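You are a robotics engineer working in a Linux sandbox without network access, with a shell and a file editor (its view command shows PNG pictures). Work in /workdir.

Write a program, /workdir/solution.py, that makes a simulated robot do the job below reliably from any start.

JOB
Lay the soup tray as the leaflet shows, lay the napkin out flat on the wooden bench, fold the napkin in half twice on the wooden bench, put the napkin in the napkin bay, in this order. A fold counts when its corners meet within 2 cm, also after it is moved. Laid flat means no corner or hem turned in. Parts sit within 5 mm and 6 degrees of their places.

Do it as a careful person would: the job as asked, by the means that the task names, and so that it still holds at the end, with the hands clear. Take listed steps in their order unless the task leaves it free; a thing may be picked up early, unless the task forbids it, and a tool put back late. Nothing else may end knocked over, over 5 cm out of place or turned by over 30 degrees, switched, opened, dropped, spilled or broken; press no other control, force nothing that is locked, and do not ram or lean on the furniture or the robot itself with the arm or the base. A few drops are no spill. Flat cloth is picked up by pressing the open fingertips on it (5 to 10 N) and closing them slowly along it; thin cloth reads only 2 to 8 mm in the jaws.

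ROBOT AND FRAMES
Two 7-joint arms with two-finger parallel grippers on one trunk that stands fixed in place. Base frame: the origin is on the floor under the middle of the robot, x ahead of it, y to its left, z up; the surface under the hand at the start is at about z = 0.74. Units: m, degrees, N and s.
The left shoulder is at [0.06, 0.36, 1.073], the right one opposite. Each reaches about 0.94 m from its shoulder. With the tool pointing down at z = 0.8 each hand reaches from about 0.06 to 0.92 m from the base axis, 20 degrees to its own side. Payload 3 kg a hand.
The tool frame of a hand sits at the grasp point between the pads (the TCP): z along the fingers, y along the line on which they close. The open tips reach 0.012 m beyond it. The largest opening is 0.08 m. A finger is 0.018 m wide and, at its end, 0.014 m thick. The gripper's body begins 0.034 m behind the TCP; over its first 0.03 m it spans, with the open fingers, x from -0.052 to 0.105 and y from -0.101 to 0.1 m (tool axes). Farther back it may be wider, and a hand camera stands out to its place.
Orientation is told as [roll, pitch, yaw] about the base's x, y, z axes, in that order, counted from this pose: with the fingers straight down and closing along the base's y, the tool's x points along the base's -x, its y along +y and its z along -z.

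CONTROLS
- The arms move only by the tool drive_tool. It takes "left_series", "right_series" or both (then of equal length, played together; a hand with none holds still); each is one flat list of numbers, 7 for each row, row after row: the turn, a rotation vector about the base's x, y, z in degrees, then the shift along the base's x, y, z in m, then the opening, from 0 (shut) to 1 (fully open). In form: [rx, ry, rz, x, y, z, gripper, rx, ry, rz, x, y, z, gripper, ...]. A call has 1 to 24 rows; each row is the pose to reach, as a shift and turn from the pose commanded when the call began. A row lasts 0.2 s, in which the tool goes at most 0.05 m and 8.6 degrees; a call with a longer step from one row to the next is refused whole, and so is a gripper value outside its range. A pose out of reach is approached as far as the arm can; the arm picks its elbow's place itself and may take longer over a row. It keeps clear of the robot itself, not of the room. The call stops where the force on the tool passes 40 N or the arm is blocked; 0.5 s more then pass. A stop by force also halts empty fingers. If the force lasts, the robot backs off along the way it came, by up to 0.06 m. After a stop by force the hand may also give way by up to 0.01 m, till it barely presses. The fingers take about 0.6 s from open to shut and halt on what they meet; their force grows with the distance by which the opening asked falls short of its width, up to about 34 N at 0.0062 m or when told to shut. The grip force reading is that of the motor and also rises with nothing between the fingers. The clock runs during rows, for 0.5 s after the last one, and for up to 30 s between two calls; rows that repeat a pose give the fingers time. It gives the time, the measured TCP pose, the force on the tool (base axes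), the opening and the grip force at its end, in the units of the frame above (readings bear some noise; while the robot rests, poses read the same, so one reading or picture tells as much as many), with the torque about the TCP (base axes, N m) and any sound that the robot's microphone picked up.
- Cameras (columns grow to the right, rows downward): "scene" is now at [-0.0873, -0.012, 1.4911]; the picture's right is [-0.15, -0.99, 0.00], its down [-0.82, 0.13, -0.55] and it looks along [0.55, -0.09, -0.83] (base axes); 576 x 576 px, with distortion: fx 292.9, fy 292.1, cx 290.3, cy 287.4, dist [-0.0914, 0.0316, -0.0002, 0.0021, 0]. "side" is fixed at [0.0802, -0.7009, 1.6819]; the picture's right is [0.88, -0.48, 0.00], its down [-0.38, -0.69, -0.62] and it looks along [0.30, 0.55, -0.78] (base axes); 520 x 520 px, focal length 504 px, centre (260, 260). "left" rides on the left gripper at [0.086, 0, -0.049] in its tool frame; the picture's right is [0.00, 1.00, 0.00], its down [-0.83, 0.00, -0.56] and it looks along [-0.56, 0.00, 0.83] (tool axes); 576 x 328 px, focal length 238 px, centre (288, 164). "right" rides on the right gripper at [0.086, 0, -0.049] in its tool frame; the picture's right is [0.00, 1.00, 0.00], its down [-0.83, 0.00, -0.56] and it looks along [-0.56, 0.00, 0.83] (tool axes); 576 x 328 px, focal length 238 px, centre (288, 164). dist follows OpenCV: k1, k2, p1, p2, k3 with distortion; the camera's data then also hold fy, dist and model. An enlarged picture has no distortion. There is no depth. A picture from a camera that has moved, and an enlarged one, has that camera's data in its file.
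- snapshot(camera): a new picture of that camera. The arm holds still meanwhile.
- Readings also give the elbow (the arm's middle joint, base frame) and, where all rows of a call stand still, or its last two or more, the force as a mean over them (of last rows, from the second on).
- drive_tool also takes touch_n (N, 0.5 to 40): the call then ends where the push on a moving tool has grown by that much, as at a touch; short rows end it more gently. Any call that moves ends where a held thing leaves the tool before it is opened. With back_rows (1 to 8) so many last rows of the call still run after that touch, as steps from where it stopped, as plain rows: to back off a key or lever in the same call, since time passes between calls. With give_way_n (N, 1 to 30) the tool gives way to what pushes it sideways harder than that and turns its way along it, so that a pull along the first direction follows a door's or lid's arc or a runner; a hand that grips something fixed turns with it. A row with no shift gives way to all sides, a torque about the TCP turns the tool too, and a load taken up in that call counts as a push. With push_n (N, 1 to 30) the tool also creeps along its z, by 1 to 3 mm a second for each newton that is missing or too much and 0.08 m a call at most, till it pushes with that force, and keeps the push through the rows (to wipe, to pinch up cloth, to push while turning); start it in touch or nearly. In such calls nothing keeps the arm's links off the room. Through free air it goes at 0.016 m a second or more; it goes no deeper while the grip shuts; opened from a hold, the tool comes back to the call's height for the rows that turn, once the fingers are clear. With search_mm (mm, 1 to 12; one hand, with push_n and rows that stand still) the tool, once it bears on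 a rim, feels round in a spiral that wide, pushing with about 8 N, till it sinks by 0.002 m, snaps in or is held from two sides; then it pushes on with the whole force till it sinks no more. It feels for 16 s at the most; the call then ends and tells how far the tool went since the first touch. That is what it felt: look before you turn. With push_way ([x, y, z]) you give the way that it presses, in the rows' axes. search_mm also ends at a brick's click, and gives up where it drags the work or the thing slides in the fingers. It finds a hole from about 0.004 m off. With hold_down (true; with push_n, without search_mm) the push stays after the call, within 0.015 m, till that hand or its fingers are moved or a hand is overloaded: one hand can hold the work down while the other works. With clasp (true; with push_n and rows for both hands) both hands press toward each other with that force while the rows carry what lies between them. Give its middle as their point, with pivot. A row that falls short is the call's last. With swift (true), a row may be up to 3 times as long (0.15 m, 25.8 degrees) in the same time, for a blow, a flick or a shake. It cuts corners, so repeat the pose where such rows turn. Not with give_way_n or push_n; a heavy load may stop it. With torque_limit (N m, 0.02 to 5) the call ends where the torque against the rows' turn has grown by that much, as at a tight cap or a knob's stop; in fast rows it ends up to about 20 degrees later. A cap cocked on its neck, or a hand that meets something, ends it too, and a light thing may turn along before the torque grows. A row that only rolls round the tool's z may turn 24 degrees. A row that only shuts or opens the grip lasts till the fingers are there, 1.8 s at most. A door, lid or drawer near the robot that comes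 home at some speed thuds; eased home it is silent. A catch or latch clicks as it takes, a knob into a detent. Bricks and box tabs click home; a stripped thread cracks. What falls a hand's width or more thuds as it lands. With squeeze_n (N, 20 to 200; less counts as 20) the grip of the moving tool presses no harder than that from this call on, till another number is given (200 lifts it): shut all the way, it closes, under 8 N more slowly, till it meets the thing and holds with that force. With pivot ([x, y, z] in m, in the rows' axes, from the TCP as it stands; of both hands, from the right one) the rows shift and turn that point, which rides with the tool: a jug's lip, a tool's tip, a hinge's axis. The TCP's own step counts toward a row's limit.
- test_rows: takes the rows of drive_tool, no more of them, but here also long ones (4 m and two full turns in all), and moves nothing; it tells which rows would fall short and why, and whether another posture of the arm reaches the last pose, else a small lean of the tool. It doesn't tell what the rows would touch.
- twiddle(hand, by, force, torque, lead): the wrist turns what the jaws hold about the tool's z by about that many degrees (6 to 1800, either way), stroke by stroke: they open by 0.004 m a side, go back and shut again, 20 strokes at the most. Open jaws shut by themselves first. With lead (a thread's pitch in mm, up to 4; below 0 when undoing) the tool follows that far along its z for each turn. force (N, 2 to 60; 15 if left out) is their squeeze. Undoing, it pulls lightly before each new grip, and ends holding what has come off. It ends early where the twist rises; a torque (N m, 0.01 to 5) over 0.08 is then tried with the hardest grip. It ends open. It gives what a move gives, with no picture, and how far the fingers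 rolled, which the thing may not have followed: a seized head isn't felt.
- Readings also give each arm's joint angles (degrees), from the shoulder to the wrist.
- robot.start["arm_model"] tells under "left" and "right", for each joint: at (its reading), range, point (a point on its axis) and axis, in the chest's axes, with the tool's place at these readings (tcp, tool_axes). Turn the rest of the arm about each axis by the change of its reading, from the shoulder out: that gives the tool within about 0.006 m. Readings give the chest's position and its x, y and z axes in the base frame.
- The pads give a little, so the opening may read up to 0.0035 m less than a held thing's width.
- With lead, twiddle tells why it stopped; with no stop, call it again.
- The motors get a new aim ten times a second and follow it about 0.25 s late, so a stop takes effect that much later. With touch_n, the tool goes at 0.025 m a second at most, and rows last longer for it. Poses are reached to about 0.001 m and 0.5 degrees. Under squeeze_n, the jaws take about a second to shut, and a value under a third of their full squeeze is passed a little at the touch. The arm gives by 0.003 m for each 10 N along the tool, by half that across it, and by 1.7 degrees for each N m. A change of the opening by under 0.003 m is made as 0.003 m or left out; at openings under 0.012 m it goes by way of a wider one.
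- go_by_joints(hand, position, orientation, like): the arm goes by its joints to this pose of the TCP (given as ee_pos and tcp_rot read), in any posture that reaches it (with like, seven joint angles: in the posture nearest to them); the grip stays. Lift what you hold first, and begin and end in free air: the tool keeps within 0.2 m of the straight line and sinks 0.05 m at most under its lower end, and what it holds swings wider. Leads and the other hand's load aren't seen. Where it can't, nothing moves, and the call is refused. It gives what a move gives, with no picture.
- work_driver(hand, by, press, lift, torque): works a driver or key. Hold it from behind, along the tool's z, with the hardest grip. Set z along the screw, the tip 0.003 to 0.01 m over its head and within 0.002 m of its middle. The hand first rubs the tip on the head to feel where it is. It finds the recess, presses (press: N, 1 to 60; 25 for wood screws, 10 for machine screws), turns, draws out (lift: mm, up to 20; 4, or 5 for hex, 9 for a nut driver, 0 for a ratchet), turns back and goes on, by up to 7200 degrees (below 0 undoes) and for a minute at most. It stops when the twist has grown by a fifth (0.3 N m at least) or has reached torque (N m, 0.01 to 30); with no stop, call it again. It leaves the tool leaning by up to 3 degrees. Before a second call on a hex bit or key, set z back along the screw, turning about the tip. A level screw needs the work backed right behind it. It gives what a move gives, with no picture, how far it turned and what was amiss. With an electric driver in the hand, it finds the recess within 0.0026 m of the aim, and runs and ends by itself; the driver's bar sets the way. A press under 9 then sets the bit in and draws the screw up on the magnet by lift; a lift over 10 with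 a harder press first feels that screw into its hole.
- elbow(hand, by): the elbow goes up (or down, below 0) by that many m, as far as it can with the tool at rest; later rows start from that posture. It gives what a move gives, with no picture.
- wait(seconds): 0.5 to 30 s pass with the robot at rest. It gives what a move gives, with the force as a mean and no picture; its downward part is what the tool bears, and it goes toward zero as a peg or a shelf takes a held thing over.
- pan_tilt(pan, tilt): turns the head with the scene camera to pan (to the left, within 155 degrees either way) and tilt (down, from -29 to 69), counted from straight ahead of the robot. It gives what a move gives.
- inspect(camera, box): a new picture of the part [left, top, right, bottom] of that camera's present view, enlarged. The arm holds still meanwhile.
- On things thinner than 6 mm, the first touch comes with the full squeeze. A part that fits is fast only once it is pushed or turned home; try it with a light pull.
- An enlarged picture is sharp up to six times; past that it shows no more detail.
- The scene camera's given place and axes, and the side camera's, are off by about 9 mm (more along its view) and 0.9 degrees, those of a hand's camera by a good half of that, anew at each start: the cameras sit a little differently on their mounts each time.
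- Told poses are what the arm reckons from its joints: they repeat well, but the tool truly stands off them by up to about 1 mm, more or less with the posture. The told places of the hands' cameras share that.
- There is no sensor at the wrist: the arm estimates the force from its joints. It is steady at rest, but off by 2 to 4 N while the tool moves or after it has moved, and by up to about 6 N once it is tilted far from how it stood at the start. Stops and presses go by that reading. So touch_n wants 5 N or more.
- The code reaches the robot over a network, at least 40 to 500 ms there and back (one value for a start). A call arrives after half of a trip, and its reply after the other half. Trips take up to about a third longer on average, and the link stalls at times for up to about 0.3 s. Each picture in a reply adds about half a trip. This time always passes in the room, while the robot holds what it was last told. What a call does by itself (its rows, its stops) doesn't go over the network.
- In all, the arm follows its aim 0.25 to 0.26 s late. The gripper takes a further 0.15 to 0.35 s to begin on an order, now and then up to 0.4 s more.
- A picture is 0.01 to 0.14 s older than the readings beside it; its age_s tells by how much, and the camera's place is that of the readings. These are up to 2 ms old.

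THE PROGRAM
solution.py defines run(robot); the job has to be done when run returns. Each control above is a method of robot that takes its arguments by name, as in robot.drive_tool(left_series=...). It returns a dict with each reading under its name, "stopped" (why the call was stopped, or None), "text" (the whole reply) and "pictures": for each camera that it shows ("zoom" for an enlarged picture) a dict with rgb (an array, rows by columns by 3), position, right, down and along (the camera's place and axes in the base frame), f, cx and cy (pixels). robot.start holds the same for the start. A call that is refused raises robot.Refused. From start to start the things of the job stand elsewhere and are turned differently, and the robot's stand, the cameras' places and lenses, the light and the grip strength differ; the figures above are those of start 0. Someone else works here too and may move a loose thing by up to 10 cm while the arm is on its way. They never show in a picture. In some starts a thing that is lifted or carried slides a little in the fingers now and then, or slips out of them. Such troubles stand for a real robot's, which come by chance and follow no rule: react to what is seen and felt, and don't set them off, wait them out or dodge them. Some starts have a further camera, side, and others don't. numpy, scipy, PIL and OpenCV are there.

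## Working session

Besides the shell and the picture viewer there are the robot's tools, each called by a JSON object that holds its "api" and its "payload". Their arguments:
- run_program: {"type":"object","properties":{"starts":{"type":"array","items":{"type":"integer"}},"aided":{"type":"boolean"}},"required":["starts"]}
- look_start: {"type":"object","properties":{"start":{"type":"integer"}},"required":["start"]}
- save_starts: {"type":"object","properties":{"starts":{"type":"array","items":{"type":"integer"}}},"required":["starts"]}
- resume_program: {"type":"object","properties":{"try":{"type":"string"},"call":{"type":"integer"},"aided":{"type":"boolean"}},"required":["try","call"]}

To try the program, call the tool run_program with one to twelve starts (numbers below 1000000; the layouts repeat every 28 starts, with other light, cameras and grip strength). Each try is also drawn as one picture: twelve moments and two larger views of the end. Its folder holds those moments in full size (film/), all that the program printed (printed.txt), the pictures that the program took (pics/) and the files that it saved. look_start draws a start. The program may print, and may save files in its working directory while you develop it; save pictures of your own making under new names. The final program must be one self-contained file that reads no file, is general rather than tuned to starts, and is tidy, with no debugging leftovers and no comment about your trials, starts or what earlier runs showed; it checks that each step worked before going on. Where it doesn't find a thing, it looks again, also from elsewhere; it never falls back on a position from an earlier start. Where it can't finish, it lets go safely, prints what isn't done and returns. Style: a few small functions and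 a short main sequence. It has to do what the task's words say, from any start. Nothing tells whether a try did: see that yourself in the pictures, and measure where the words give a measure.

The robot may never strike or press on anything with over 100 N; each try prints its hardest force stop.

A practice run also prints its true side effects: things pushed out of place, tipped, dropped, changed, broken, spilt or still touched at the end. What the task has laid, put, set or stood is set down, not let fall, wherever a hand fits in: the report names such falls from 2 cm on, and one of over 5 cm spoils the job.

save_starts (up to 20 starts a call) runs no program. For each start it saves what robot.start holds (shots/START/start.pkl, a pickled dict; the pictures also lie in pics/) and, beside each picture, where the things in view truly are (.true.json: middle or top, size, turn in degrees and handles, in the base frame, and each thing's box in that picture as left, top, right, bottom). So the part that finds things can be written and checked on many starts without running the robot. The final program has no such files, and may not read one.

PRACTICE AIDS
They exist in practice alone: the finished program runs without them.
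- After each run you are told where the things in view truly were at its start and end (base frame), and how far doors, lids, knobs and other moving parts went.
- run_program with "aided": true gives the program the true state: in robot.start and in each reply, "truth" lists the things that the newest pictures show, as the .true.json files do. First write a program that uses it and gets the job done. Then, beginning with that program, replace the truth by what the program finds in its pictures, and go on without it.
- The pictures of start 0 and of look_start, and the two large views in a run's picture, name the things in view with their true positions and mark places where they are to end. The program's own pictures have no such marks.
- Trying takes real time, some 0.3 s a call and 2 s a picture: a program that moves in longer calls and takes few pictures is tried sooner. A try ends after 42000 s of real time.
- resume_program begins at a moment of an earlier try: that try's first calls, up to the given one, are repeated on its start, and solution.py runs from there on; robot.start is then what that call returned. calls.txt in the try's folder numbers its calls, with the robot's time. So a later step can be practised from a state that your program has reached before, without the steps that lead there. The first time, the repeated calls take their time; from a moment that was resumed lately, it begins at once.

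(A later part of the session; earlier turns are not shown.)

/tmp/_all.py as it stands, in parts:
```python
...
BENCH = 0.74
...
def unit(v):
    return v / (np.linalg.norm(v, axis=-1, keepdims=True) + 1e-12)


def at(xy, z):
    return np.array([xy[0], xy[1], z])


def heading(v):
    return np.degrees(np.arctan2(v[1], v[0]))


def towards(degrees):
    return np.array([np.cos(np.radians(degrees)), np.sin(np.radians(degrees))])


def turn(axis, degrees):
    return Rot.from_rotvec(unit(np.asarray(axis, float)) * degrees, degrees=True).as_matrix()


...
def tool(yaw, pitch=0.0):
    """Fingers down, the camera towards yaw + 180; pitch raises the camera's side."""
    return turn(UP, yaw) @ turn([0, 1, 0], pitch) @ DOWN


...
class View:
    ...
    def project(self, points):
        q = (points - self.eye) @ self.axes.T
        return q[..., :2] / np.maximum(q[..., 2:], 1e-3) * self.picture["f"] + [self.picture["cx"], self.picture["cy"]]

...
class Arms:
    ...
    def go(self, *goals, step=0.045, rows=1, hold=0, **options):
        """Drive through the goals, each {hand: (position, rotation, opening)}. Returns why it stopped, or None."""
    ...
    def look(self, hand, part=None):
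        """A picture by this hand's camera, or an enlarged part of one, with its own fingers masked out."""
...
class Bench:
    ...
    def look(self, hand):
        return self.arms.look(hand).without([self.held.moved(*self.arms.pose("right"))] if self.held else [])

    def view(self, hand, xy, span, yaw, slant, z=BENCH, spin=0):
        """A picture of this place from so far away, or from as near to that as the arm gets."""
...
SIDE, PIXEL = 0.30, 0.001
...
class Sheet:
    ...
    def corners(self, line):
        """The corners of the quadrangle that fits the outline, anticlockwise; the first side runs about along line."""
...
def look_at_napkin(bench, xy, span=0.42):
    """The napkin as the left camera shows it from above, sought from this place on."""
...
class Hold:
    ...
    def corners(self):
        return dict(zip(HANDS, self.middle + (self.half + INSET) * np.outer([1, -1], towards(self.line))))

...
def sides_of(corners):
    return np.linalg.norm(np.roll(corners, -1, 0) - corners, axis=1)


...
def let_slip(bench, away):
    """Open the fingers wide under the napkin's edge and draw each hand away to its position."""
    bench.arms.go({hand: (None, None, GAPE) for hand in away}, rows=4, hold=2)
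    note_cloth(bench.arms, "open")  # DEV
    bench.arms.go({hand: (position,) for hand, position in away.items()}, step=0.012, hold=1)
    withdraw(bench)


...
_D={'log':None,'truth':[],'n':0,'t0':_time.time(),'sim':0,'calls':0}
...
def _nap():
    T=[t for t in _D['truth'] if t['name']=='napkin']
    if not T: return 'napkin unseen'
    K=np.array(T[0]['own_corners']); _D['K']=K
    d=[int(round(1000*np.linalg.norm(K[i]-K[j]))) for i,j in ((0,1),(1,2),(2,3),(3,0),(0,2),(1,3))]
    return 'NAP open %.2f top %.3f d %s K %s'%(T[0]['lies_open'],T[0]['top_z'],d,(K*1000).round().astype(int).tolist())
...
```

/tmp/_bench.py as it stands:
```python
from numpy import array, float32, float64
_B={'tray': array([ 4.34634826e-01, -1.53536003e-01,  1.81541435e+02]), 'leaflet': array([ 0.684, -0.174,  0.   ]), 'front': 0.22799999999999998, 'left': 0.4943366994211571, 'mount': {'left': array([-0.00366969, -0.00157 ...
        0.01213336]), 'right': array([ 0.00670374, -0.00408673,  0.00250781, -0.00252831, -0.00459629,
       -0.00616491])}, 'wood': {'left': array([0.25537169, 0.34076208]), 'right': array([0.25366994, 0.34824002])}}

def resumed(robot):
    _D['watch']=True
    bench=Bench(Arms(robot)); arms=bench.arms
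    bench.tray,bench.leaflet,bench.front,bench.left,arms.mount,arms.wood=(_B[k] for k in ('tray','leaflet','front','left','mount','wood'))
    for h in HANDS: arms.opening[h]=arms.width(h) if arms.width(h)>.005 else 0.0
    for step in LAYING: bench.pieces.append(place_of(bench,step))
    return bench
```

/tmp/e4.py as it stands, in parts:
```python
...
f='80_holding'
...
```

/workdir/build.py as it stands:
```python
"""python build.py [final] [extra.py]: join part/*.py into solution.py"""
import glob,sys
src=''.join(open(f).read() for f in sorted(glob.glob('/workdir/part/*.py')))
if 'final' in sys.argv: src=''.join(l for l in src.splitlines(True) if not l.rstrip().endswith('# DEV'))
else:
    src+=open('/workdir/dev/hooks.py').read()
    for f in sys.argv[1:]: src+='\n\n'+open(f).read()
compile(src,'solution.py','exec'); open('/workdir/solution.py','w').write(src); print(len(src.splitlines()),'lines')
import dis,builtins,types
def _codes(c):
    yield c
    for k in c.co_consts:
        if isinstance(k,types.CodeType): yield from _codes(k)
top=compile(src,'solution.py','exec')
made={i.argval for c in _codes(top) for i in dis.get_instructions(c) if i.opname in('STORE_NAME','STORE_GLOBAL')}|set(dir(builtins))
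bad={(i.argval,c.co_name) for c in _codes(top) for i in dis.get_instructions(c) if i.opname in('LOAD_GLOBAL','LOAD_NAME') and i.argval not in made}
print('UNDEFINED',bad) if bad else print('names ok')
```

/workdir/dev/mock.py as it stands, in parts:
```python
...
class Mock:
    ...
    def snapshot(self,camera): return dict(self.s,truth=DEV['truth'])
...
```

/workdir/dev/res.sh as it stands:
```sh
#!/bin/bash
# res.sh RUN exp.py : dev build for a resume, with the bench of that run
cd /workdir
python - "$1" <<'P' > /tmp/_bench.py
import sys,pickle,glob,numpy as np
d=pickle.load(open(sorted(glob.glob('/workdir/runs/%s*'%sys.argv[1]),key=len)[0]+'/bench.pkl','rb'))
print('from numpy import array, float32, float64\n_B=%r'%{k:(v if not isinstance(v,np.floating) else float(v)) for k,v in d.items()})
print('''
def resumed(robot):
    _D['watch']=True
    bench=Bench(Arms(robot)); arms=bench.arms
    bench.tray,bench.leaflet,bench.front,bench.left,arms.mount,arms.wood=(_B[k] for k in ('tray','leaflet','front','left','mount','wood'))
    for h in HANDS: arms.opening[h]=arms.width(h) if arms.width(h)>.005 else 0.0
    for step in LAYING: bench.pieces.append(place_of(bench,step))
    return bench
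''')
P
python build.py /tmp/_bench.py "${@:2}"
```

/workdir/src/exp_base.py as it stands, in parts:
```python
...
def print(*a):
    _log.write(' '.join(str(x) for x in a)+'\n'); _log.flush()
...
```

```bash
cd /workdir; cat part/25_arms.py | sed -n 1,164p
```

```text
# ---------------------------------------------------------------- the arms

SHOULDER = {"left": np.array([0.06, 0.36, 1.073]), "right": np.array([0.06, -0.36, 1.073])}
LENS, SIGHT = np.array([0.086, 0.0, -0.049]), unit(np.array([-0.56, 0.0, 0.83]))
FULLY_OPEN = 0.08


def box(low, high, pitch=0.012):
    return np.array(list(itertools.product(*(np.linspace(a, b, int((b - a) / pitch) + 2) for a, b in zip(low, high)))))


BODY = np.vstack([box((-0.021, -0.102, -0.036), (0.021, 0.102, -0.035)), box((-0.02, -0.1, -0.105), (0.02, 0.1, -0.06), 0.04),
                  box((-0.053, -0.017, -0.08), (-0.03, 0.017, -0.035), 0.02), box((0.07, -0.016, -0.07), (0.104, 0.016, -0.042), 0.02),
                  box((-0.045, -0.045, -0.15), (0.045, 0.045, -0.11), 0.05), box((-0.08, -0.08, -0.24), (0.08, 0.08, -0.17), 0.08)])
FINGER = np.vstack([box((-0.009, 0, -0.008), (0.009, 0.014, 0.012), 0.007), box((-0.01, 0.008, -0.035), (0.01, 0.026, -0.024), 0.01)])


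def fingers(opening):
    return [(FINGER + [0, opening / 2, 0]) * [1, side, 1] for side in (-1, 1)]


def hand_points(opening):
    return np.vstack([BODY, *fingers(opening)])


def yaw_and_lean(hand, position, rotation):
    """The tool's yaw, taken within the range of the arm's last joint, that range's middle, and the tool's lean."""
    lean = swing(-UP, rotation[:, 2])
    middle = heading(position - 0.2 * rotation[:, 2] - SHOULDER[hand]) + (45 if hand == "right" else -45)
    yaw = middle + (heading(-(lean.T @ rotation)[:, 0]) - middle + 180) % 360 - 180
    return yaw, middle, Rot.from_matrix(lean).as_rotvec()


def stretch(hand, position, rotation):
    """How near the elbow is to fully bent or fully straight: 0 is easy, from 1 on the pose is out of reach."""
    wrist = position - 0.207 * rotation[:, 2] - SHOULDER[hand]
    along = wrist @ rotation[:, 2]
    span = np.hypot(along, np.linalg.norm(wrist - along * rotation[:, 2]) - 0.088)
    return max(0, (0.29 - span) / 0.06, (span - 0.64) / 0.065)


def strain(hand, position, rotation):
    """The same for the elbow and the last joint together."""
    yaw, middle, _ = yaw_and_lean(hand, position, rotation)
    return max(stretch(hand, position, rotation), (abs(yaw - middle) - 100) / 45)


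def eased(hand, position, rotation):
    """The pose, leant towards or away from the shoulder as far as it takes to bring it well within reach."""
    across = np.cross(UP, position - SHOULDER[hand])
    for lean in sorted(range(-40, 41, 2), key=abs):
        if stretch(hand, position, turn(across, lean) @ rotation) < 0.75:
            return position, turn(across, lean) @ rotation
    return position, rotation


def between(hand, start, end, shares):
    """Poses on the way from start to end, turning the way round that the last joint allows."""
    (yaw0, _, lean0), (yaw1, _, lean1) = yaw_and_lean(hand, *start[:2]), yaw_and_lean(hand, *end[:2])
    return [(start[0] + s * (end[0] - start[0]),
             Rot.from_rotvec(lean0 + s * (lean1 - lean0)).as_matrix() @ tool(yaw0 + s * (yaw1 - yaw0))) for s in shares]


def viewpoint(target, span, yaw, slant, spin=0):
    """The tool's pose from which its camera looks at target, slant degrees off straight down and turned about its sight by spin."""
    rotation = turn(at(towards(yaw + 90), 0), -slant) @ tool(yaw + spin, 34)
    return target - rotation @ (span * SIGHT + LENS), rotation


def as_rows(origin, way):
    """The numbers for drive_tool that lead from the origin's pose through these (position, rotation, opening)."""
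    return [float(value) for position, rotation, opening in way for value in (
        *Rot.from_matrix(rotation @ origin[1].T).as_rotvec(degrees=True), *(position - origin[0]), np.clip(opening / FULLY_OPEN, 0, 1))]


class Arms:
    """The robot, its latest readings and what has been learnt of its hand cameras."""

    def __init__(self, robot):
        self.robot, self.state, self.misses = robot, dict(robot.start), 0
        self.opening = {hand: FULLY_OPEN for hand in HANDS}
        self.mount = {hand: np.zeros(6) for hand in HANDS}
        self.wood = {hand: np.array([0.22, 0.35]) for hand in HANDS}

    def pose(self, hand):
        rotation = Rot.from_euler("xyz", self.state[hand + "_tcp_rot"], degrees=True).as_matrix() @ DOWN
        return np.array(self.state[hand + "_ee_pos"]), rotation

    def width(self, hand):
        return self.state[hand + "_gripper_width"]

    def path(self, goals, step, rows):
        """Rows of (position, rotation, opening) for each hand; None in a goal keeps what was before."""
        now = {hand: (*self.pose(hand), self.opening[hand]) for hand in goals[0]}
        path = {hand: [] for hand in now}
        for goal in goals:
            ends = {hand: tuple(a if b is None else b for a, b in itertools.zip_longest(now[hand], goal[hand])) for hand in now}
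            count = rows
            for hand in now:
                sweep = [Rot.from_matrix(r) for _, r in between(hand, now[hand], ends[hand], np.linspace(0, 1, 7))]
                degrees = 6 * max(np.degrees((a.inv() * b).magnitude()) for a, b in zip(sweep, sweep[1:]))
                count = max(count, int(degrees / 8) + 1, int(np.linalg.norm(ends[hand][0] - now[hand][0]) / step) + 1)
            shares = np.arange(1, count + 1) / count
            for hand in now:
                openings = now[hand][2] + shares * (ends[hand][2] - now[hand][2])
                path[hand] += [(*p, o) for p, o in zip(between(hand, now[hand], ends[hand], shares), openings)]
            now = ends
        return path

    def go(self, *goals, step=0.045, rows=1, hold=0, **options):
        """Drive through the goals, each {hand: (position, rotation, opening)}. Returns why it stopped, or None."""
        path = {hand: way + way[-1:] * hold for hand, way in self.path(goals, step, rows).items()}
        origin = {hand: self.pose(hand) for hand in path}
        for first in range(0, len(next(iter(path.values()))), 24):
            series = {}
            for hand, way in path.items():
                part = way[first:first + 24]
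                series[hand + "_series"] = as_rows(origin[hand], part)
                origin[hand], self.opening[hand] = part[-1][:2], part[-1][2]
            self.state.update(self.robot.drive_tool(**series, **options))
            note_move(self, path, origin, options)  # DEV
            if self.state["stopped"]:
                return self.state["stopped"]
            if "push_n" not in options and not all(self.is_at(hand, *origin[hand]) for hand in path):
                return "fell short"
        return None

    def shut(self, hands):
        """Shut the fingers till they grip with their full force."""
        for _ in range(4):
            if not self.go({hand: (None, None, 0.0) for hand in hands}, hold=2) and all(
                    self.state[hand + "_grip_force"] > 15 for hand in hands):
                return

    def is_at(self, hand, position, rotation):
        here, turned = self.pose(hand)
        return np.linalg.norm(here - position) < 0.008 and Rot.from_matrix(turned @ rotation.T).magnitude() < 0.06

    def repose(self, hand, position, rotation):
        """Go by the joints, through free air, into the arm's natural posture for this pose."""
        yaw, middle, _ = yaw_and_lean(hand, position, rotation)
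        side = 1 if hand == "right" else -1
        like = [side * (middle - side * 45), 10, 0, 125, 0, 45, side * (middle - yaw) - 45]
        try:
            self.state.update(self.robot.go_by_joints(
                hand=hand, position=position.tolist(), like=[float(joint) for joint in like],
                orientation=Rot.from_matrix(rotation @ DOWN).as_euler("xyz", degrees=True).tolist()))
            note("repose", hand, position, self.state[hand + "_joint angles"])  # DEV
        except self.robot.Refused:
            note("repose refused", hand, position)  # DEV
            return False
        return self.is_at(hand, position, rotation)

    def look(self, hand, part=None):
        """A picture by this hand's camera, or an enlarged part of one, with its own fingers masked out."""
        reply = self.robot.snapshot(camera=hand) if part is None else self.robot.inspect(camera=hand, box=part)
        view = View(reply["pictures"][hand if part is None else "zoom"], self.mount[hand], self.wood[hand])
        position, rotation = self.pose(hand)
        for finger in fingers(self.width(hand)):
            view.free &= ~view.cover(finger @ rotation.T + position, 7)
        note_view(self, hand, reply, view)  # DEV
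        return view
```

```bash
cd /workdir && for r in 103_start40 101_start32 095_start51 101_start48 083_start3 103_start41; do echo $r; grep -n "^STAGE [012]\|^  face\|^  turned" runs/$r/log.txt | cut -c1-40 | head -12 | tr '\n' '|'; echo; done; sed -n 200,206p runs/103_start40/calls.txt | cut -c1-200; cat dev/exp/e200.py | head -40
```

```text
103_start40
209:STAGE 0 t=342 NAP open 1.00 top 0.74|240:STAGE 1 t=400 NAP open 0.50 top 0.75|260:  face (0.0023 0.08) NAP open 0.51 t|263:  turned (0.0023 0.08) NAP open 0.26|274:STAGE 2 t=446 NAP open 0.27 top 0.77|297:  face (0.0035 0.08) NAP open 0.25 t|477:STAGE 0 t=764 NAP open 1.00 top 0.75|509:STAGE 1 t=823 NAP open 0.50 top 0.76|532:  face (0.0023 0.08) NAP open 0.51 t|535:  turned (0.0023 0.08) NAP open 0.25|546:STAGE 2 t=872 NAP open 0.25 top 0.76|569:  face (0.013 0.08) NAP open 0.25 to|
101_start32
786:STAGE 0 t=1273 NAP open 0.98 top 0.7|816:STAGE 1 t=1324 NAP open 0.50 top 0.7|836:  face (0.0024 0.08) NAP open 0.50 t|839:  turned (0.0022 0.08) NAP open 0.24|850:STAGE 2 t=1370 NAP open 0.25 top 0.7|873:  face (0.0036 0.08) NAP open 0.25 t|
095_start51
144:STAGE 0 t=231 NAP open 1.00 top 0.74|177:STAGE 1 t=292 NAP open 0.52 top 0.74|197:  face (0.0023 0.0799) NAP open 0.50|200:  turned (0.0023 0.0799) NAP open 0.|211:STAGE 2 t=335 NAP open 0.26 top 0.75|235:  face (0.0033 0.0799) NAP open 0.26|514:STAGE 0 t=826 NAP open 0.99 top 0.75|544:STAGE 1 t=879 NAP open 0.51 top 0.75|566:  face (0.0023 0.0799) NAP open 0.49|569:  turned (0.0023 0.0799) NAP open 0.|580:STAGE 2 t=923 NAP open 0.26 top 0.75|603:  face (0.0033 0.0799) NAP open 0.26|
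101_start48
504:STAGE 0 t=827 NAP open 0.97 top 0.75|539:STAGE 1 t=896 NAP open 0.53 top 0.76|713:STAGE 0 t=1165 NAP open 1.00 top 0.7|744:STAGE 1 t=1222 NAP open 0.51 top 0.7|764:  face (0.0022 0.0801) NAP open 0.52|767:  turned (0.0022 0.0801) NAP open 0.|778:STAGE 2 t=1266 NAP open 0.26 top 0.7|801:  face (0.0033 0.0801) NAP open 0.27|
083_start3
488:STAGE 0 t=550 NAP open 0.98 top 0.75|515:STAGE 1 t=597 NAP open 0.49 top 0.75|533:  face (0.002 0.0799) NAP open 0.50 |536:  turned (0.002 0.0799) NAP open 0.2|547:STAGE 2 t=637 NAP open 0.27 top 0.75|571:  face (0.0031 0.0799) NAP open 0.25|755:STAGE 0 t=945 NAP open 0.98 top 0.74|781:STAGE 1 t=991 NAP open 0.51 top 0.75|799:  face (0.002 0.0799) NAP open 0.51 |802:  turned (0.002 0.0799) NAP open 0.2|813:STAGE 2 t=1034 NAP open 0.26 top 0.7|837:  face (0.0031 0.0799) NAP open 0.25|
103_start41
279:STAGE 0 t=424 NAP open 1.00 top 0.74|311:STAGE 1 t=483 NAP open 0.53 top 0.75|331:  face (0.0026 0.0801) NAP open 0.48|334:  turned (0.0026 0.0801) NAP open 0.|345:STAGE 2 t=525 NAP open 0.26 top 0.77|368:  face (0.0043 0.0801) NAP open 0.25|
200 419.8 s inspect
201 424.2 s drive_tool
202 427.1 s drive_tool
203 429.4 s drive_tool
204 431.1 s drive_tool
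205 431.4 s snapshot
206 437.1 s drive_tool
def run(robot):
    bench=resumed(robot); arms=bench.arms
    withdraw(bench); sheet=look_at_napkin(bench,(0.5,0.35)); C=sheet.corners(90); note('C',C)
    P=sheet.outline+0.035*sheet.inward; r=np.linalg.norm(P-SHOULDER['left'][:2],axis=1); k=r.argmin()
    for j,lean in ((0,26),(12,26),(-12,26),(6,20),(-6,14)):
        xy=P[(k+j)%len(P)]; note('TRY',xy,distance(xy,SHOULDER['left']),lean)
        pose=fingertips(xy,0.016,tool(heading(xy-SHOULDER['left'][:2]),lean))
        try:
            hover(bench,{'left':pose},0.04); pinch(arms,['left'],np.zeros(2)); press(arms,['left']); work_fingers(arms,['left'],0.05,np.zeros(2))
        except Unfinished as t: note('TROUBLE',t)
        withdraw(bench)
    for way in (None,[0,0,-1]):
        note('WAY',way)
        hold=Hold(sheet.middle+[0.03,0],90,-1,0.06)
        hover(bench,hold.astride(0.012),GAPE); o={'push_way':way} if way else {}
        try:
            for rows,push in ((5,7),(3,9)): arms.go({h:() for h in HANDS},rows=rows,push_n=push,**o)
            arms.go({h:(None,None,0.03) for h in HANDS},rows=10,push_n=16,**o)
            arms.go({h:(None,None,0.078) for h in HANDS},rows=10,push_n=16,**o)
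        except robot.Refused as t: note('REFUSED',t)
        withdraw(bench)
```

```bash
cd /workdir && for r in 095_start51 103_start40; do n=$(grep -n "^  face" runs/$r/log.txt | head -1 | cut -d: -f1); sed -n "$((n-9)),$((n+6))p" runs/$r/log.txt | cut -c1-260; done; awk '$2>305 && $2<328' runs/095_start51/calls.txt | tr '\n' '|'; awk '$2>418 && $2<440' runs/103_start40/calls.txt | tr '\n' '|'; ls runs/103_start40 | grep -v view | head -20
```

```text
  view 23 left [-5.2 30.5 1 85.6 -2.9 96.3 -3.7]
 sheet v23 share 0.486 whole 1 [0.5597 0.4055] NAP open 0.50 top 0.747 d [2, 300, 1, 300, 299, 302] K [[636, 559, 723], [637, 561, 724], [634, 261, 741], [633, 260, 741]]
  view 24 left [-5.2 30.5 1 85.6 -2.9 96.3 -3.7]
  zoom 24
edge 0.02323 0.6579 [0.6373 0.5641 0.4887 0.567 0.4851 0.259 0.6338 0.2572]
  go t=315.2 r=554   (l [0.5728 0.6159 0.846] [-60 0.3 -0.7] err 2.1 [-2.4 2.6 0.4] 0.07 0.1)
  go t=317.2 r=555   (l [0.5706 0.5388 0.7415] [-59.9 -0.2 -0.8] err 1.4 [-1.4 2.1 -1.2] 0.07 0)
  go t=319.9 r=561   (l [0.5716 0.5533 0.7502] [-60 0.3 -0.4] err 0.8 [-0.3 2.4 0.8] 0.0083 0)
  go t=321.6 r=565   (l [0.5716 0.5531 0.7508] [-60.2 0.3 -0.4] err 0.6 [-0.7 1.6 3] 0.0023 24.2)
  face (0.0023 0.0799) NAP open 0.50 top 0.759 d [6, 308, 3, 307, 305, 310] K [[629, 567, 741], [634, 570, 742], [635, 262, 741], [633, 260, 741]]
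arc 0
  go t=326.8 r=581   (l [0.5672 0.2812 0.7828] [40 0 -0.9] err 1.7 [-1.8 -0.9 -1.6] 0.0023 24.4)
  turned (0.0023 0.0799) NAP open 0.25 top 0.792 d [40, 26, 1, 44, 44, 25] K [[624, 267, 783], [609, 256, 748], [634, 261, 741], [633, 260, 741]]
  go t=329.9 r=590   (l [0.5672 0.2815 0.7829] [40 0 -0.8] err 0.3 [-1.7 -1 -1.7] 0.0462 0.1)
  open (0.0462 0.0799) NAP open 0.26 top 0.772 d [5, 12, 2, 10, 12, 10] K [[625, 258, 747], [627, 253, 746], [635, 261, 741], [633, 260, 741]]
  go t=331.4 r=593   (l [0.5682 0.2615 0.8074] [40 0 -0.8] err 0.4 [-1.3 -1.6 -1.4] 0.0462 0.1)
  view 30 left [-9.3 31.3 1.4 84.4 -5.3 96.6 -7.3]
 sheet v30 share 0.520 whole 1 [0.5623 0.46] NAP open 0.52 top 0.752 d [6, 302, 11, 303, 299, 306] K [[641, 310, 742], [636, 307, 741], [632, 609, 730], [639, 613, 738]]
  view 31 left [-9.3 31.3 1.4 84.4 -5.3 96.6 -7.3]
  zoom 31
edge 0.02254 0.2601 [0.6368 0.6138 0.4878 0.6125 0.4864 0.3049 0.6354 0.3069]
  go t=424.2 r=764   (l [0.573 0.6652 0.8463] [-60.3 0.1 -0.4] err 2.1 [0.5 -1.2 -1.9] 0.0699 0)
  go t=427.1 r=766   (l [0.5697 0.5902 0.7478] [-59.7 -0.2 0.1] err 1.6 [0.7 -2.5 -3.2] 0.0699 0)
  go t=429.4 r=770   (l [0.5709 0.6016 0.7496] [-60.2 0 -0.3] err 0.2 [1 -2.2 -3.1] 0.0078 0)
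  go t=431.1 r=773   (l [0.5712 0.6014 0.7512] [-60.4 0 -0.3] err 1.6 [0.9 -3.4 0.7] 0.0023 15.8)
  face (0.0023 0.08) NAP open 0.51 top 0.757 d [6, 305, 19, 304, 302, 307] K [[641, 310, 742], [636, 307, 741], [629, 612, 734], [639, 614, 750]]
arc 0
  go t=437.1 r=791   (l [0.5685 0.3283 0.7826] [40.1 -0.1 -0.1] err 1.9 [-1.8 -1.1 -1.7] 0.0023 15.7)
  turned (0.0023 0.08) NAP open 0.26 top 0.791 d [5, 51, 57, 45, 50, 41] K [[640, 309, 743], [635, 307, 742], [631, 328, 788], [596, 320, 744]]
  go t=440.5 r=800   (l [0.5685 0.3283 0.7826] [40.1 -0.1 -0.1] err 0 [-1.6 -1.1 -1.7] 0.0464 0.1)
  open (0.0464 0.08) NAP open 0.27 top 0.775 d [5, 36, 41, 40, 36, 36] K [[640, 309, 743], [635, 307, 742], [629, 320, 775], [601, 318, 745]]
  go t=442.4 r=804   (l [0.5694 0.309 0.8074] [40.1 -0.1 -0.1] err 0.3 [0.1 0 -1.2] 0.0464 0)
149 307.5 s drive_tool|150 309.1 s drive_tool|151 311.4 s drive_tool|152 311.4 s snapshot|153 311.7 s inspect|154 315.2 s drive_tool|155 317.2 s drive_tool|156 319.9 s drive_tool|157 321.6 s drive_tool|158 321.7 s snapshot|159 326.8 s drive_tool|160 326.9 s snapshot|198 419.2 s drive_tool|199 419.4 s snapshot|200 419.8 s inspect|201 424.2 s drive_tool|202 427.1 s drive_tool|203 429.4 s drive_tool|204 431.1 s drive_tool|205 431.4 s snapshot|206 437.1 s drive_tool|207 437.3 s snapshot|bench.pkl
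calls.txt
film
film.png
log.txt
pics
printed.txt
s001_in_bay_l.jpg
s002_in_bay_l.jpg
solution.py
```

```bash
cd /workdir && cat > dev/exp/fold2lab.py <<'E'
def lab(robot,C,side,steps,trace=True):
    """steps(end) -> (run,z,tilt,sideways toward open side,roll raising open side)"""
    bench=resumed(robot); arms=bench.arms; corners=np.array(C).reshape(4,2)
    p,R=arms.pose('left'); start=(p+0.012*R[:,2])[:2]
    back=unit((corners[:1:-1]-corners[:2]).sum(0)); way,end=heading(back),2*(corners.mean(0)-start)@back-0.01
    out=towards(way+90*side)
    def pose(run,z,tilt,s=0,roll=0):
        R=turn(at(towards(way),0),roll*side)@turn(at(towards(way+90),0),tilt)@tool(way+90)
        return at(start+run*back+s*out,BENCH+z)-0.012*R[:,2],R
    arc=[pose(*s) for s in steps(end)]
    def rel(tag):
        r=robot.snapshot(camera='scene'); _D['truth']=r.get('truth') or []; _nap(); K=_D['K']
        p,R=arms.pose('left'); f=p+0.012*R[:,2]
        print(tag,[(int(1000*(k[:2]-f[:2])@back),int(1000*(k[:2]-f[:2])@out),int(1000*(k[2]-BENCH))) for k in K],'gap',int(1000*np.linalg.norm(K[:,None]-K,axis=2).max()))
    if trace:
        for s,q in zip(steps(end),arc): arms.go({'left':q},step=0.02,hold=1); rel(np.round(s,3))
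    else: arms.go(*({'left':q} for q in arc),step=0.02,hold=1); rel('turned')
    let_slip(bench,{'left':arc[-1][0]-0.03*arc[-1][1][:,2]})
    sheet=look_at_napkin(bench,corners.mean(0)+SIDE/4*back,0.26)
    p=sheet.view.project(np.c_[sheet.outline,np.full(len(sheet.outline),BENCH+.005)]); a,b=p.min(0)-12,p.max(0)+12
    v=arms.look('left',[int(max(a[0],0)),int(max(a[1],0)),int(min(b[0],576)),int(min(b[1],328))]); cv2.imwrite('end.jpg',v.picture['rgb'][...,::-1])
    _nap(); K=_D['K']; print('END',((K-K[0])*1000).round(),int(1000*np.linalg.norm(K[:,None]-K,axis=2).max()),sides_of(sheet.corners(90)))
C40=[0.6368,0.6138,0.4878,0.6125,0.4864,0.3049,0.6354,0.3069]
E
cat > dev/exp/e201.py <<'E'
def run(robot):
    lab(robot,C40,1,lambda end:[(0.01,0.02,-56),(0.04,0.04,-25),(0.09,0.045,-10),(0.14,0.04,-5),(0.19,0.035,0),(end-0.04,0.03,0),(end-0.015,0.025,10),(end-0.005,0.025,25),(end,0.03,40)])
E
bash dev/res.sh 103_start40 dev/exp/fold2lab.py dev/exp/e201.py
```

```text
2302 lines
names ok
```

{"api": "resume_program", "payload": {"try": "103_start40", "call": 205, "aided": true}}

```text
start 40: the program ran to its end; ended at 457 s after 25 calls; force stops 0; side effects: none; picture: runs/104_start40/film.png
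truly, at the start (base frame, m): soup tray middle [0.433, -0.073, 0.751], turned 5.0 degrees; straw bowl stand middle [0.305, -0.374, 0.762], turned 52.0 degrees; clay soup bowl middle [0.305, -0.55, 0.781], turned 17.0 degrees; soup bowl lid middle [0.443, -0.463, 0.771], turned -90.0 degrees; sauce dish middle [0.602, -0.441, 0.767], turned 36.0 degrees; sauce dish middle [0.547, -0.539, 0.767], turned 5.0 degrees; sauce dish middle [0.464, -0.588, 0.757], turned 120.0 degrees; cork coaster middle [0.425, -0.344, 0.757], turned 43.0 degrees; red clay tumbler middle [0.518, -0.359, 0.786], turned -90.0 degrees; salt shaker middle [0.647, -0.364, 0.756], turned 85.0 degrees; napkin middle [0.851, 0.368, 0.756], its own corners [[0.838, 0.332, 0.741], [0.773, 0.366, 0.748], [0.772, 0.422, 0.743], [0.939, 0.353, 0.741]], 27% lying open; wooden bench top [0.63, -0.1, 0.74], turned -90.0 degrees; napkin bay top [0.375, -0.125, 0.746], turned 5.0 degrees; tray leaflet middle [0.768, -0.048, 0.873], turned -81.0 degrees; table ware board middle [0.44, -0.445, 0.745], turned -90.0 degrees
truly, at the end (base frame, m): soup tray middle [0.433, -0.073, 0.751], turned 5.0 degrees; straw bowl stand middle [0.305, -0.374, 0.762], turned 52.0 degrees; clay soup bowl middle [0.305, -0.55, 0.781], turned 17.0 degrees; soup bowl lid middle [0.443, -0.463, 0.771], turned -90.0 degrees; sauce dish middle [0.602, -0.441, 0.767], turned 36.0 degrees; sauce dish middle [0.547, -0.539, 0.767], turned 5.0 degrees; sauce dish middle [0.464, -0.588, 0.757], turned 120.0 degrees; cork coaster middle [0.425, -0.344, 0.757], turned 43.0 degrees; red clay tumbler middle [0.518, -0.359, 0.786], turned -90.0 degrees; salt shaker middle [0.647, -0.364, 0.756], turned 85.0 degrees; napkin middle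 [0.565, 0.381, 0.743], its own corners [[0.638, 0.309, 0.741], [0.634, 0.307, 0.741], [0.633, 0.316, 0.756], [0.636, 0.308, 0.742]], 26% lying open; wooden bench top [0.63, -0.1, 0.74], turned -90.0 degrees; napkin bay top [0.375, -0.125, 0.746], turned 5.0 degrees; table ware board middle [0.44, -0.445, 0.745], turned -90.0 degrees; yellow t-shirt middle [0.769, -0.635, 0.775], its own corners (two of the hem, then the upper outer ends) [[0.689, -0.63, 0.742], [0.764, -0.612, 0.741], [0.786, -0.733, 0.741], [0.709, -0.562, 0.743]], the middle of its top edge [0.861, -0.687, 0.742], 17% lying open
[  0.01   0.02 -56.  ] [(269, 69, 2), (272, 65, 1), (-30, 51, 4), (-30, 62, 18)] gap 303
[  0.04   0.04 -25.  ] [(239, 69, 2), (242, 65, 1), (-35, 50, 45), (-28, 61, 54)] gap 281
[  0.09    0.045 -10.   ] [(189, 69, 2), (192, 65, 1), (-8, 60, 64), (11, 65, 65)] gap 210
[ 0.14  0.04 -5.  ] [(139, 68, 2), (143, 64, 1), (-8, 60, 58), (17, 64, 59)] gap 162
[0.19  0.035 0.   ] [(89, 69, 2), (92, 64, 1), (-6, 60, 54), (20, 63, 52)] gap 112
[0.213 0.03  0.   ] [(67, 69, 2), (69, 64, 1), (-3, 61, 49), (21, 63, 45)] gap 87
[ 0.238  0.025 10.   ] [(43, 69, 2), (45, 65, 1), (0, 61, 43), (28, 59, 29)] gap 61
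[ 0.248  0.025 25.   ] [(33, 67, 2), (35, 63, 1), (4, 60, 44), (29, 57, 18)] gap 53
[ 0.253  0.03  40.   ] [(28, 68, 2), (30, 64, 1), (8, 61, 48), (26, 46, 5)] gap 51
END [[ 0.  0.  0.]
 [-4. -2.  0.]
 [-5.  7. 15.]
 [-2. -1.  1.]] 17 [0.1535 0.1554 0.1502 0.151 ]
```

```bash
cd /workdir && cp runs/104_start40/end.jpg /tmp/a.jpg && python -c "
import cv2;i=cv2.imread('/tmp/a.jpg');print(i.shape);cv2.imwrite('view/a.png',i)"
```

```text
(328, 576, 3)
```

View /workdir/view/a.png

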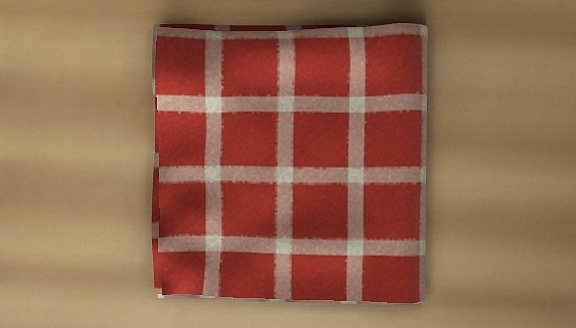

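```bash
cd /workdir; cat > dev/exp/e202.py <<'E'
def run(robot):
    lab(robot,C40,1,lambda end:[(0.01,0.02,-56),(0.04,0.04,-25),(0.09,0.045,-10),(0.14,0.04,-5),(end-0.04,0.03,0),(end-0.01,0.02,5),(end,0.018,15),(end,0.022,25)])
E
bash dev/res.sh 103_start40 dev/exp/fold2lab.py dev/exp/e202.py
```

```text
2302 lines
names ok
```

{"api": "resume_program", "payload": {"try": "103_start40", "call": 205, "aided": true}}

```text
start 40: the program ran to its end; ended at 456 s after 23 calls; force stops 0; side effects: none; picture: runs/105_start40/film.png
truly, at the start (base frame, m): soup tray middle [0.433, -0.073, 0.751], turned 5.0 degrees; straw bowl stand middle [0.305, -0.374, 0.762], turned 52.0 degrees; clay soup bowl middle [0.305, -0.55, 0.781], turned 17.0 degrees; soup bowl lid middle [0.443, -0.463, 0.771], turned -90.0 degrees; sauce dish middle [0.602, -0.441, 0.767], turned 36.0 degrees; sauce dish middle [0.547, -0.539, 0.767], turned 5.0 degrees; sauce dish middle [0.464, -0.588, 0.757], turned 120.0 degrees; cork coaster middle [0.425, -0.344, 0.757], turned 43.0 degrees; red clay tumbler middle [0.518, -0.359, 0.786], turned -90.0 degrees; salt shaker middle [0.647, -0.364, 0.756], turned 85.0 degrees; napkin middle [0.851, 0.368, 0.756], its own corners [[0.838, 0.332, 0.741], [0.773, 0.366, 0.748], [0.772, 0.422, 0.743], [0.939, 0.353, 0.741]], 27% lying open; wooden bench top [0.63, -0.1, 0.74], turned -90.0 degrees; napkin bay top [0.375, -0.125, 0.746], turned 5.0 degrees; tray leaflet middle [0.768, -0.048, 0.873], turned -81.0 degrees; table ware board middle [0.44, -0.445, 0.745], turned -90.0 degrees
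truly, at the end (base frame, m): soup tray middle [0.433, -0.073, 0.751], turned 5.0 degrees; straw bowl stand middle [0.305, -0.374, 0.762], turned 52.0 degrees; clay soup bowl middle [0.305, -0.55, 0.781], turned 17.0 degrees; soup bowl lid middle [0.443, -0.463, 0.771], turned -90.0 degrees; sauce dish middle [0.602, -0.441, 0.767], turned 36.0 degrees; sauce dish middle [0.547, -0.539, 0.767], turned 5.0 degrees; sauce dish middle [0.464, -0.588, 0.757], turned 120.0 degrees; cork coaster middle [0.425, -0.344, 0.757], turned 43.0 degrees; red clay tumbler middle [0.518, -0.359, 0.786], turned -90.0 degrees; salt shaker middle [0.647, -0.364, 0.756], turned 85.0 degrees; napkin middle [0.565, 0.38, 0.743], its own corners [[0.638, 0.308, 0.741], [0.634, 0.307, 0.741], [0.631, 0.314, 0.755], [0.635, 0.307, 0.743]], 26% lying open; wooden bench top [0.63, -0.1, 0.74], turned -90.0 degrees; napkin bay top [0.375, -0.125, 0.746], turned 5.0 degrees; table ware board middle [0.44, -0.445, 0.745], turned -90.0 degrees; yellow t-shirt middle [0.769, -0.635, 0.775], its own corners (two of the hem, then the upper outer ends) [[0.689, -0.63, 0.742], [0.764, -0.612, 0.741], [0.786, -0.733, 0.741], [0.709, -0.562, 0.743]], the middle of its top edge [0.861, -0.687, 0.742], 17% lying open
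[  0.01   0.02 -56.  ] [(269, 69, 2), (272, 65, 1), (-30, 50, 4), (-30, 61, 19)] gap 303
[  0.04   0.04 -25.  ] [(239, 69, 2), (242, 65, 1), (-35, 50, 45), (-29, 61, 54)] gap 281
[  0.09    0.045 -10.   ] [(189, 68, 2), (192, 64, 1), (-10, 60, 63), (7, 66, 65)] gap 212
[ 0.14  0.04 -5.  ] [(140, 69, 2), (143, 65, 1), (-6, 61, 58), (18, 64, 59)] gap 160
[0.213 0.03  0.   ] [(67, 69, 2), (69, 64, 1), (-3, 61, 49), (20, 64, 46)] gap 87
[0.243 0.02  5.   ] [(39, 68, 1), (40, 64, 1), (0, 61, 39), (23, 63, 32)] gap 55
[ 0.253  0.018 15.   ] [(30, 67, 2), (31, 63, 1), (3, 60, 37), (24, 63, 25)] gap 45
[ 0.253  0.022 25.   ] [(29, 68, 2), (30, 64, 1), (5, 61, 40), (28, 59, 17)] gap 46
END [[ 0.  0.  0.]
 [-4. -1.  0.]
 [-7.  6. 14.]
 [-3. -1.  2.]] 16 [0.1533 0.1544 0.1507 0.1477]
```

```bash
cd /workdir && cat > dev/t70.py <<'E'
"""bay stage trace: corners relative to the bottom layer at each step"""
import sys,re,glob,numpy as np
def D(K): return np.linalg.norm(K[:,None]-K,axis=2)
for r in sys.argv[1:]:
  for d in sorted(glob.glob('/workdir/runs/%s_start*'%r)):
    on=False
    for l in open(d+'/log.txt').read().splitlines():
        K=np.array(eval(m[1])) if (m:=re.search(r' K (\[\[.*\]\])',l)) else None
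        if l.startswith('STAGE 2') and K is not None:
            on=D(K).max()<=20; o=np.argsort(K[:,2],kind='stable'); s='%-7s S2 %2d'%(d.split('/')[-1].replace('start',''),D(K).max()); last=None
        elif not on: continue
        elif l.startswith(' sheet') and K is not None: last=K
        elif l.startswith('edge'): jut=float(l.split()[1])*1000; E=last
        elif l.startswith('  face') and K is not None:
            s+=' jut%2d z%s g%2d|w%.1f g%2d'%(jut,(E[o,2]-740).tolist() if E is not None else '',D(E).max() if E is not None else 0,float(re.search(r'\((\S+)',l)[1])*1000,D(K).max()); F=K
        elif l.startswith(('  over bay','  in bay','  open')) and K is not None: s+=' %2d'%D(K).max()
        elif l.startswith('STAGE 3') and K is not None:
            on=False; g=D(K).max(); print(s.replace(', ',','),'=> %d'%g,((K[o]-K[o[0]])[1:].tolist().__repr__().replace(' ','') if g>16 else ''))
        elif l.startswith('TROUBLE'): on=False; print(s,l[:40])
E
python dev/t70.py 083 085 087 089 092 095 097 099 101 103
```

```text
083_1   S2  9 jut26 z[-6,-8,-5,-3] g 8|w3.2 g14 21 26  8 => 8 
083_12  S2 16 jut22 z[-13,-13,-5,14] g28|w3.2 g18 15 15 16 => 16 [[-1,-1,-1],[-8,5,4],[-3,9,12]]
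083_15  S2 11 jut26 z[-11,-10,-3,-7] g16|w3.2 g14 13 14 13 => 6 
083_15  S2  9 jut25 z[-9,-12,-3,-2] g14|w3.2 g15 52 32 10 => 9 
083_20  S2 10 jut26 z[-10,-9,-9,-7] g 8|w3.4 g12 33 20 11 => 6 
083_20  S2 15 jut25 z[-7,-5,6,17] g24|w3.4 g19 60 35 19 => 16 [[2,4,-2],[8,9,10],[1,8,14]]
083_3   S2 14 jut23 z[-16,-16,-6,0] g24|w3.1 g19 19 19 26 => 11 
089_26  S2  8 jut28 z[-24,-23,-17,-15] g10|w4.4 g45 48 49 105 => 98 [[-62,-22,33],[-97,-17,7],[-93,-11,-2]]
089_26  S2 13 jut25 z[-14,-14,-10,-4] g19|w9.5 g22 29 25 29 => 28 [[-15,10,-1],[-23,1,-2],[-27,9,-2]]
089_34  S2 17 jut25 z[0,-4,-3,0] g16|w3.5 g15 25 29 15 => 19 [[-13,7,0],[-1,2,1],[3,-3,3]]
089_49  S2  9 jut26 z[-14,-10,-11,-6] g10|w3.2 g13 19 17 19 => 27 [[13,-4,1],[-4,4,0],[-8,14,0]]
092_24  S2  7 jut22 z[-5,-9,-14,-3] g12|w3.6 g12 17 12  8 => 8 
092_24  S2  8 jut24 z[-11,-10,-3,-4] g12|w3.3 g18 18 22 22 => 28 [[0,6,1],[6,18,-1],[18,22,-3]]
092_26  S2 18 jut24 z[-13,-10,-9,-1] g17|w3.1 g21 22 23 22 => 18 [[-3,6,-6],[-5,1,-6],[-13,13,-1]]
092_34  S2 18 jut26 z[-12,-10,-5,6] g18|w3.3 g20 31 29 21 => 11 
092_45  S2  9 jut23 z[-7,-2,1,-4] g 8|w3.5 g12 15 15  9 => 11 
092_49  S2  9 jut25 z[-14,-12,-4,-4] g13|w3.2 g17 25 27 17 => 15 
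095_24  S2  5 jut22 z[-7,-7,-6,-1] g 9|w3.3 g24 21 27 12 => 8 
095_24  S2  7 jut24 z[-12,-7,-8,12] g25|w3.3 g11 15 19 10 => 14 
095_26  S2 11 jut25 z[-10,-3,-5,6] g16|w3.1 g15 44 23 10 => 13 
095_46  S2 11 jut22 z[-12,-10,0,1] g15|w3.1 g26 36 38 21 => 12 
095_49  S2 13 jut25 z[-15,-8,3,3] g21|w3.2 g22 34 20 24 => 12 
095_51  S2  8 jut24 z[-18,-18,-11,-9] g10|w3.3 g16 36 30 49 => 9 
095_51  S2 17 jut24 z[-13,-14,-5,3] g25|w3.3 g28 34 30 39 => 25 [[5,5,4],[-3,2,17],[3,7,24]]
101_35  S2  9 jut25 z[-15,-14,-8,-13] g 8|w3.1 g18 33 28 11 => 9 
101_40  S2 12 jut23 z[-12,-3,-1,9] g21|w3.5 g29 44 27 24 => 15 
101_43  S2 12 jut25 z[-13,-8,1,4] g18|w3.1 g14 14 21 14 => 10 
101_44  S2 10 jut24 z[-7, -14, -14, 2] g24|w37.3 g26 TROUBLE the fingers missed the napkin
103_25  S2  4 jut26 z[-13,-14,-12,-11] g 4|w3.2 g 8 18 20 13 => 6 
103_32  S2 17 jut26 z[-24,-22,-19,-10] g21|w6.2 g44 47 47 54 => 29 [[16,20,1],[18,18,1],[17,10,22]]
103_33  S2 10 jut25 z[-5,-9,-6,4] g13|w3.3 g17 19 23 26 => 11 
103_33  S2 11 jut24 z[-8,-4,-3,3] g14|w3.3 g19 18 24 18 => 8 
103_44  S2 13 jut25 z[-3,-12,-6,0] g13|w3.4 g27 26 26 18 => 15 
103_46  S2 11 jut23 z[-18,-15,-7,-9] g16|w3.2 g20 27 29 22 => 6 
103_49  S2  7 jut26 z[-9,-9,-8,-6] g 8|w3.2 g13 15 15 16 => 7 
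```

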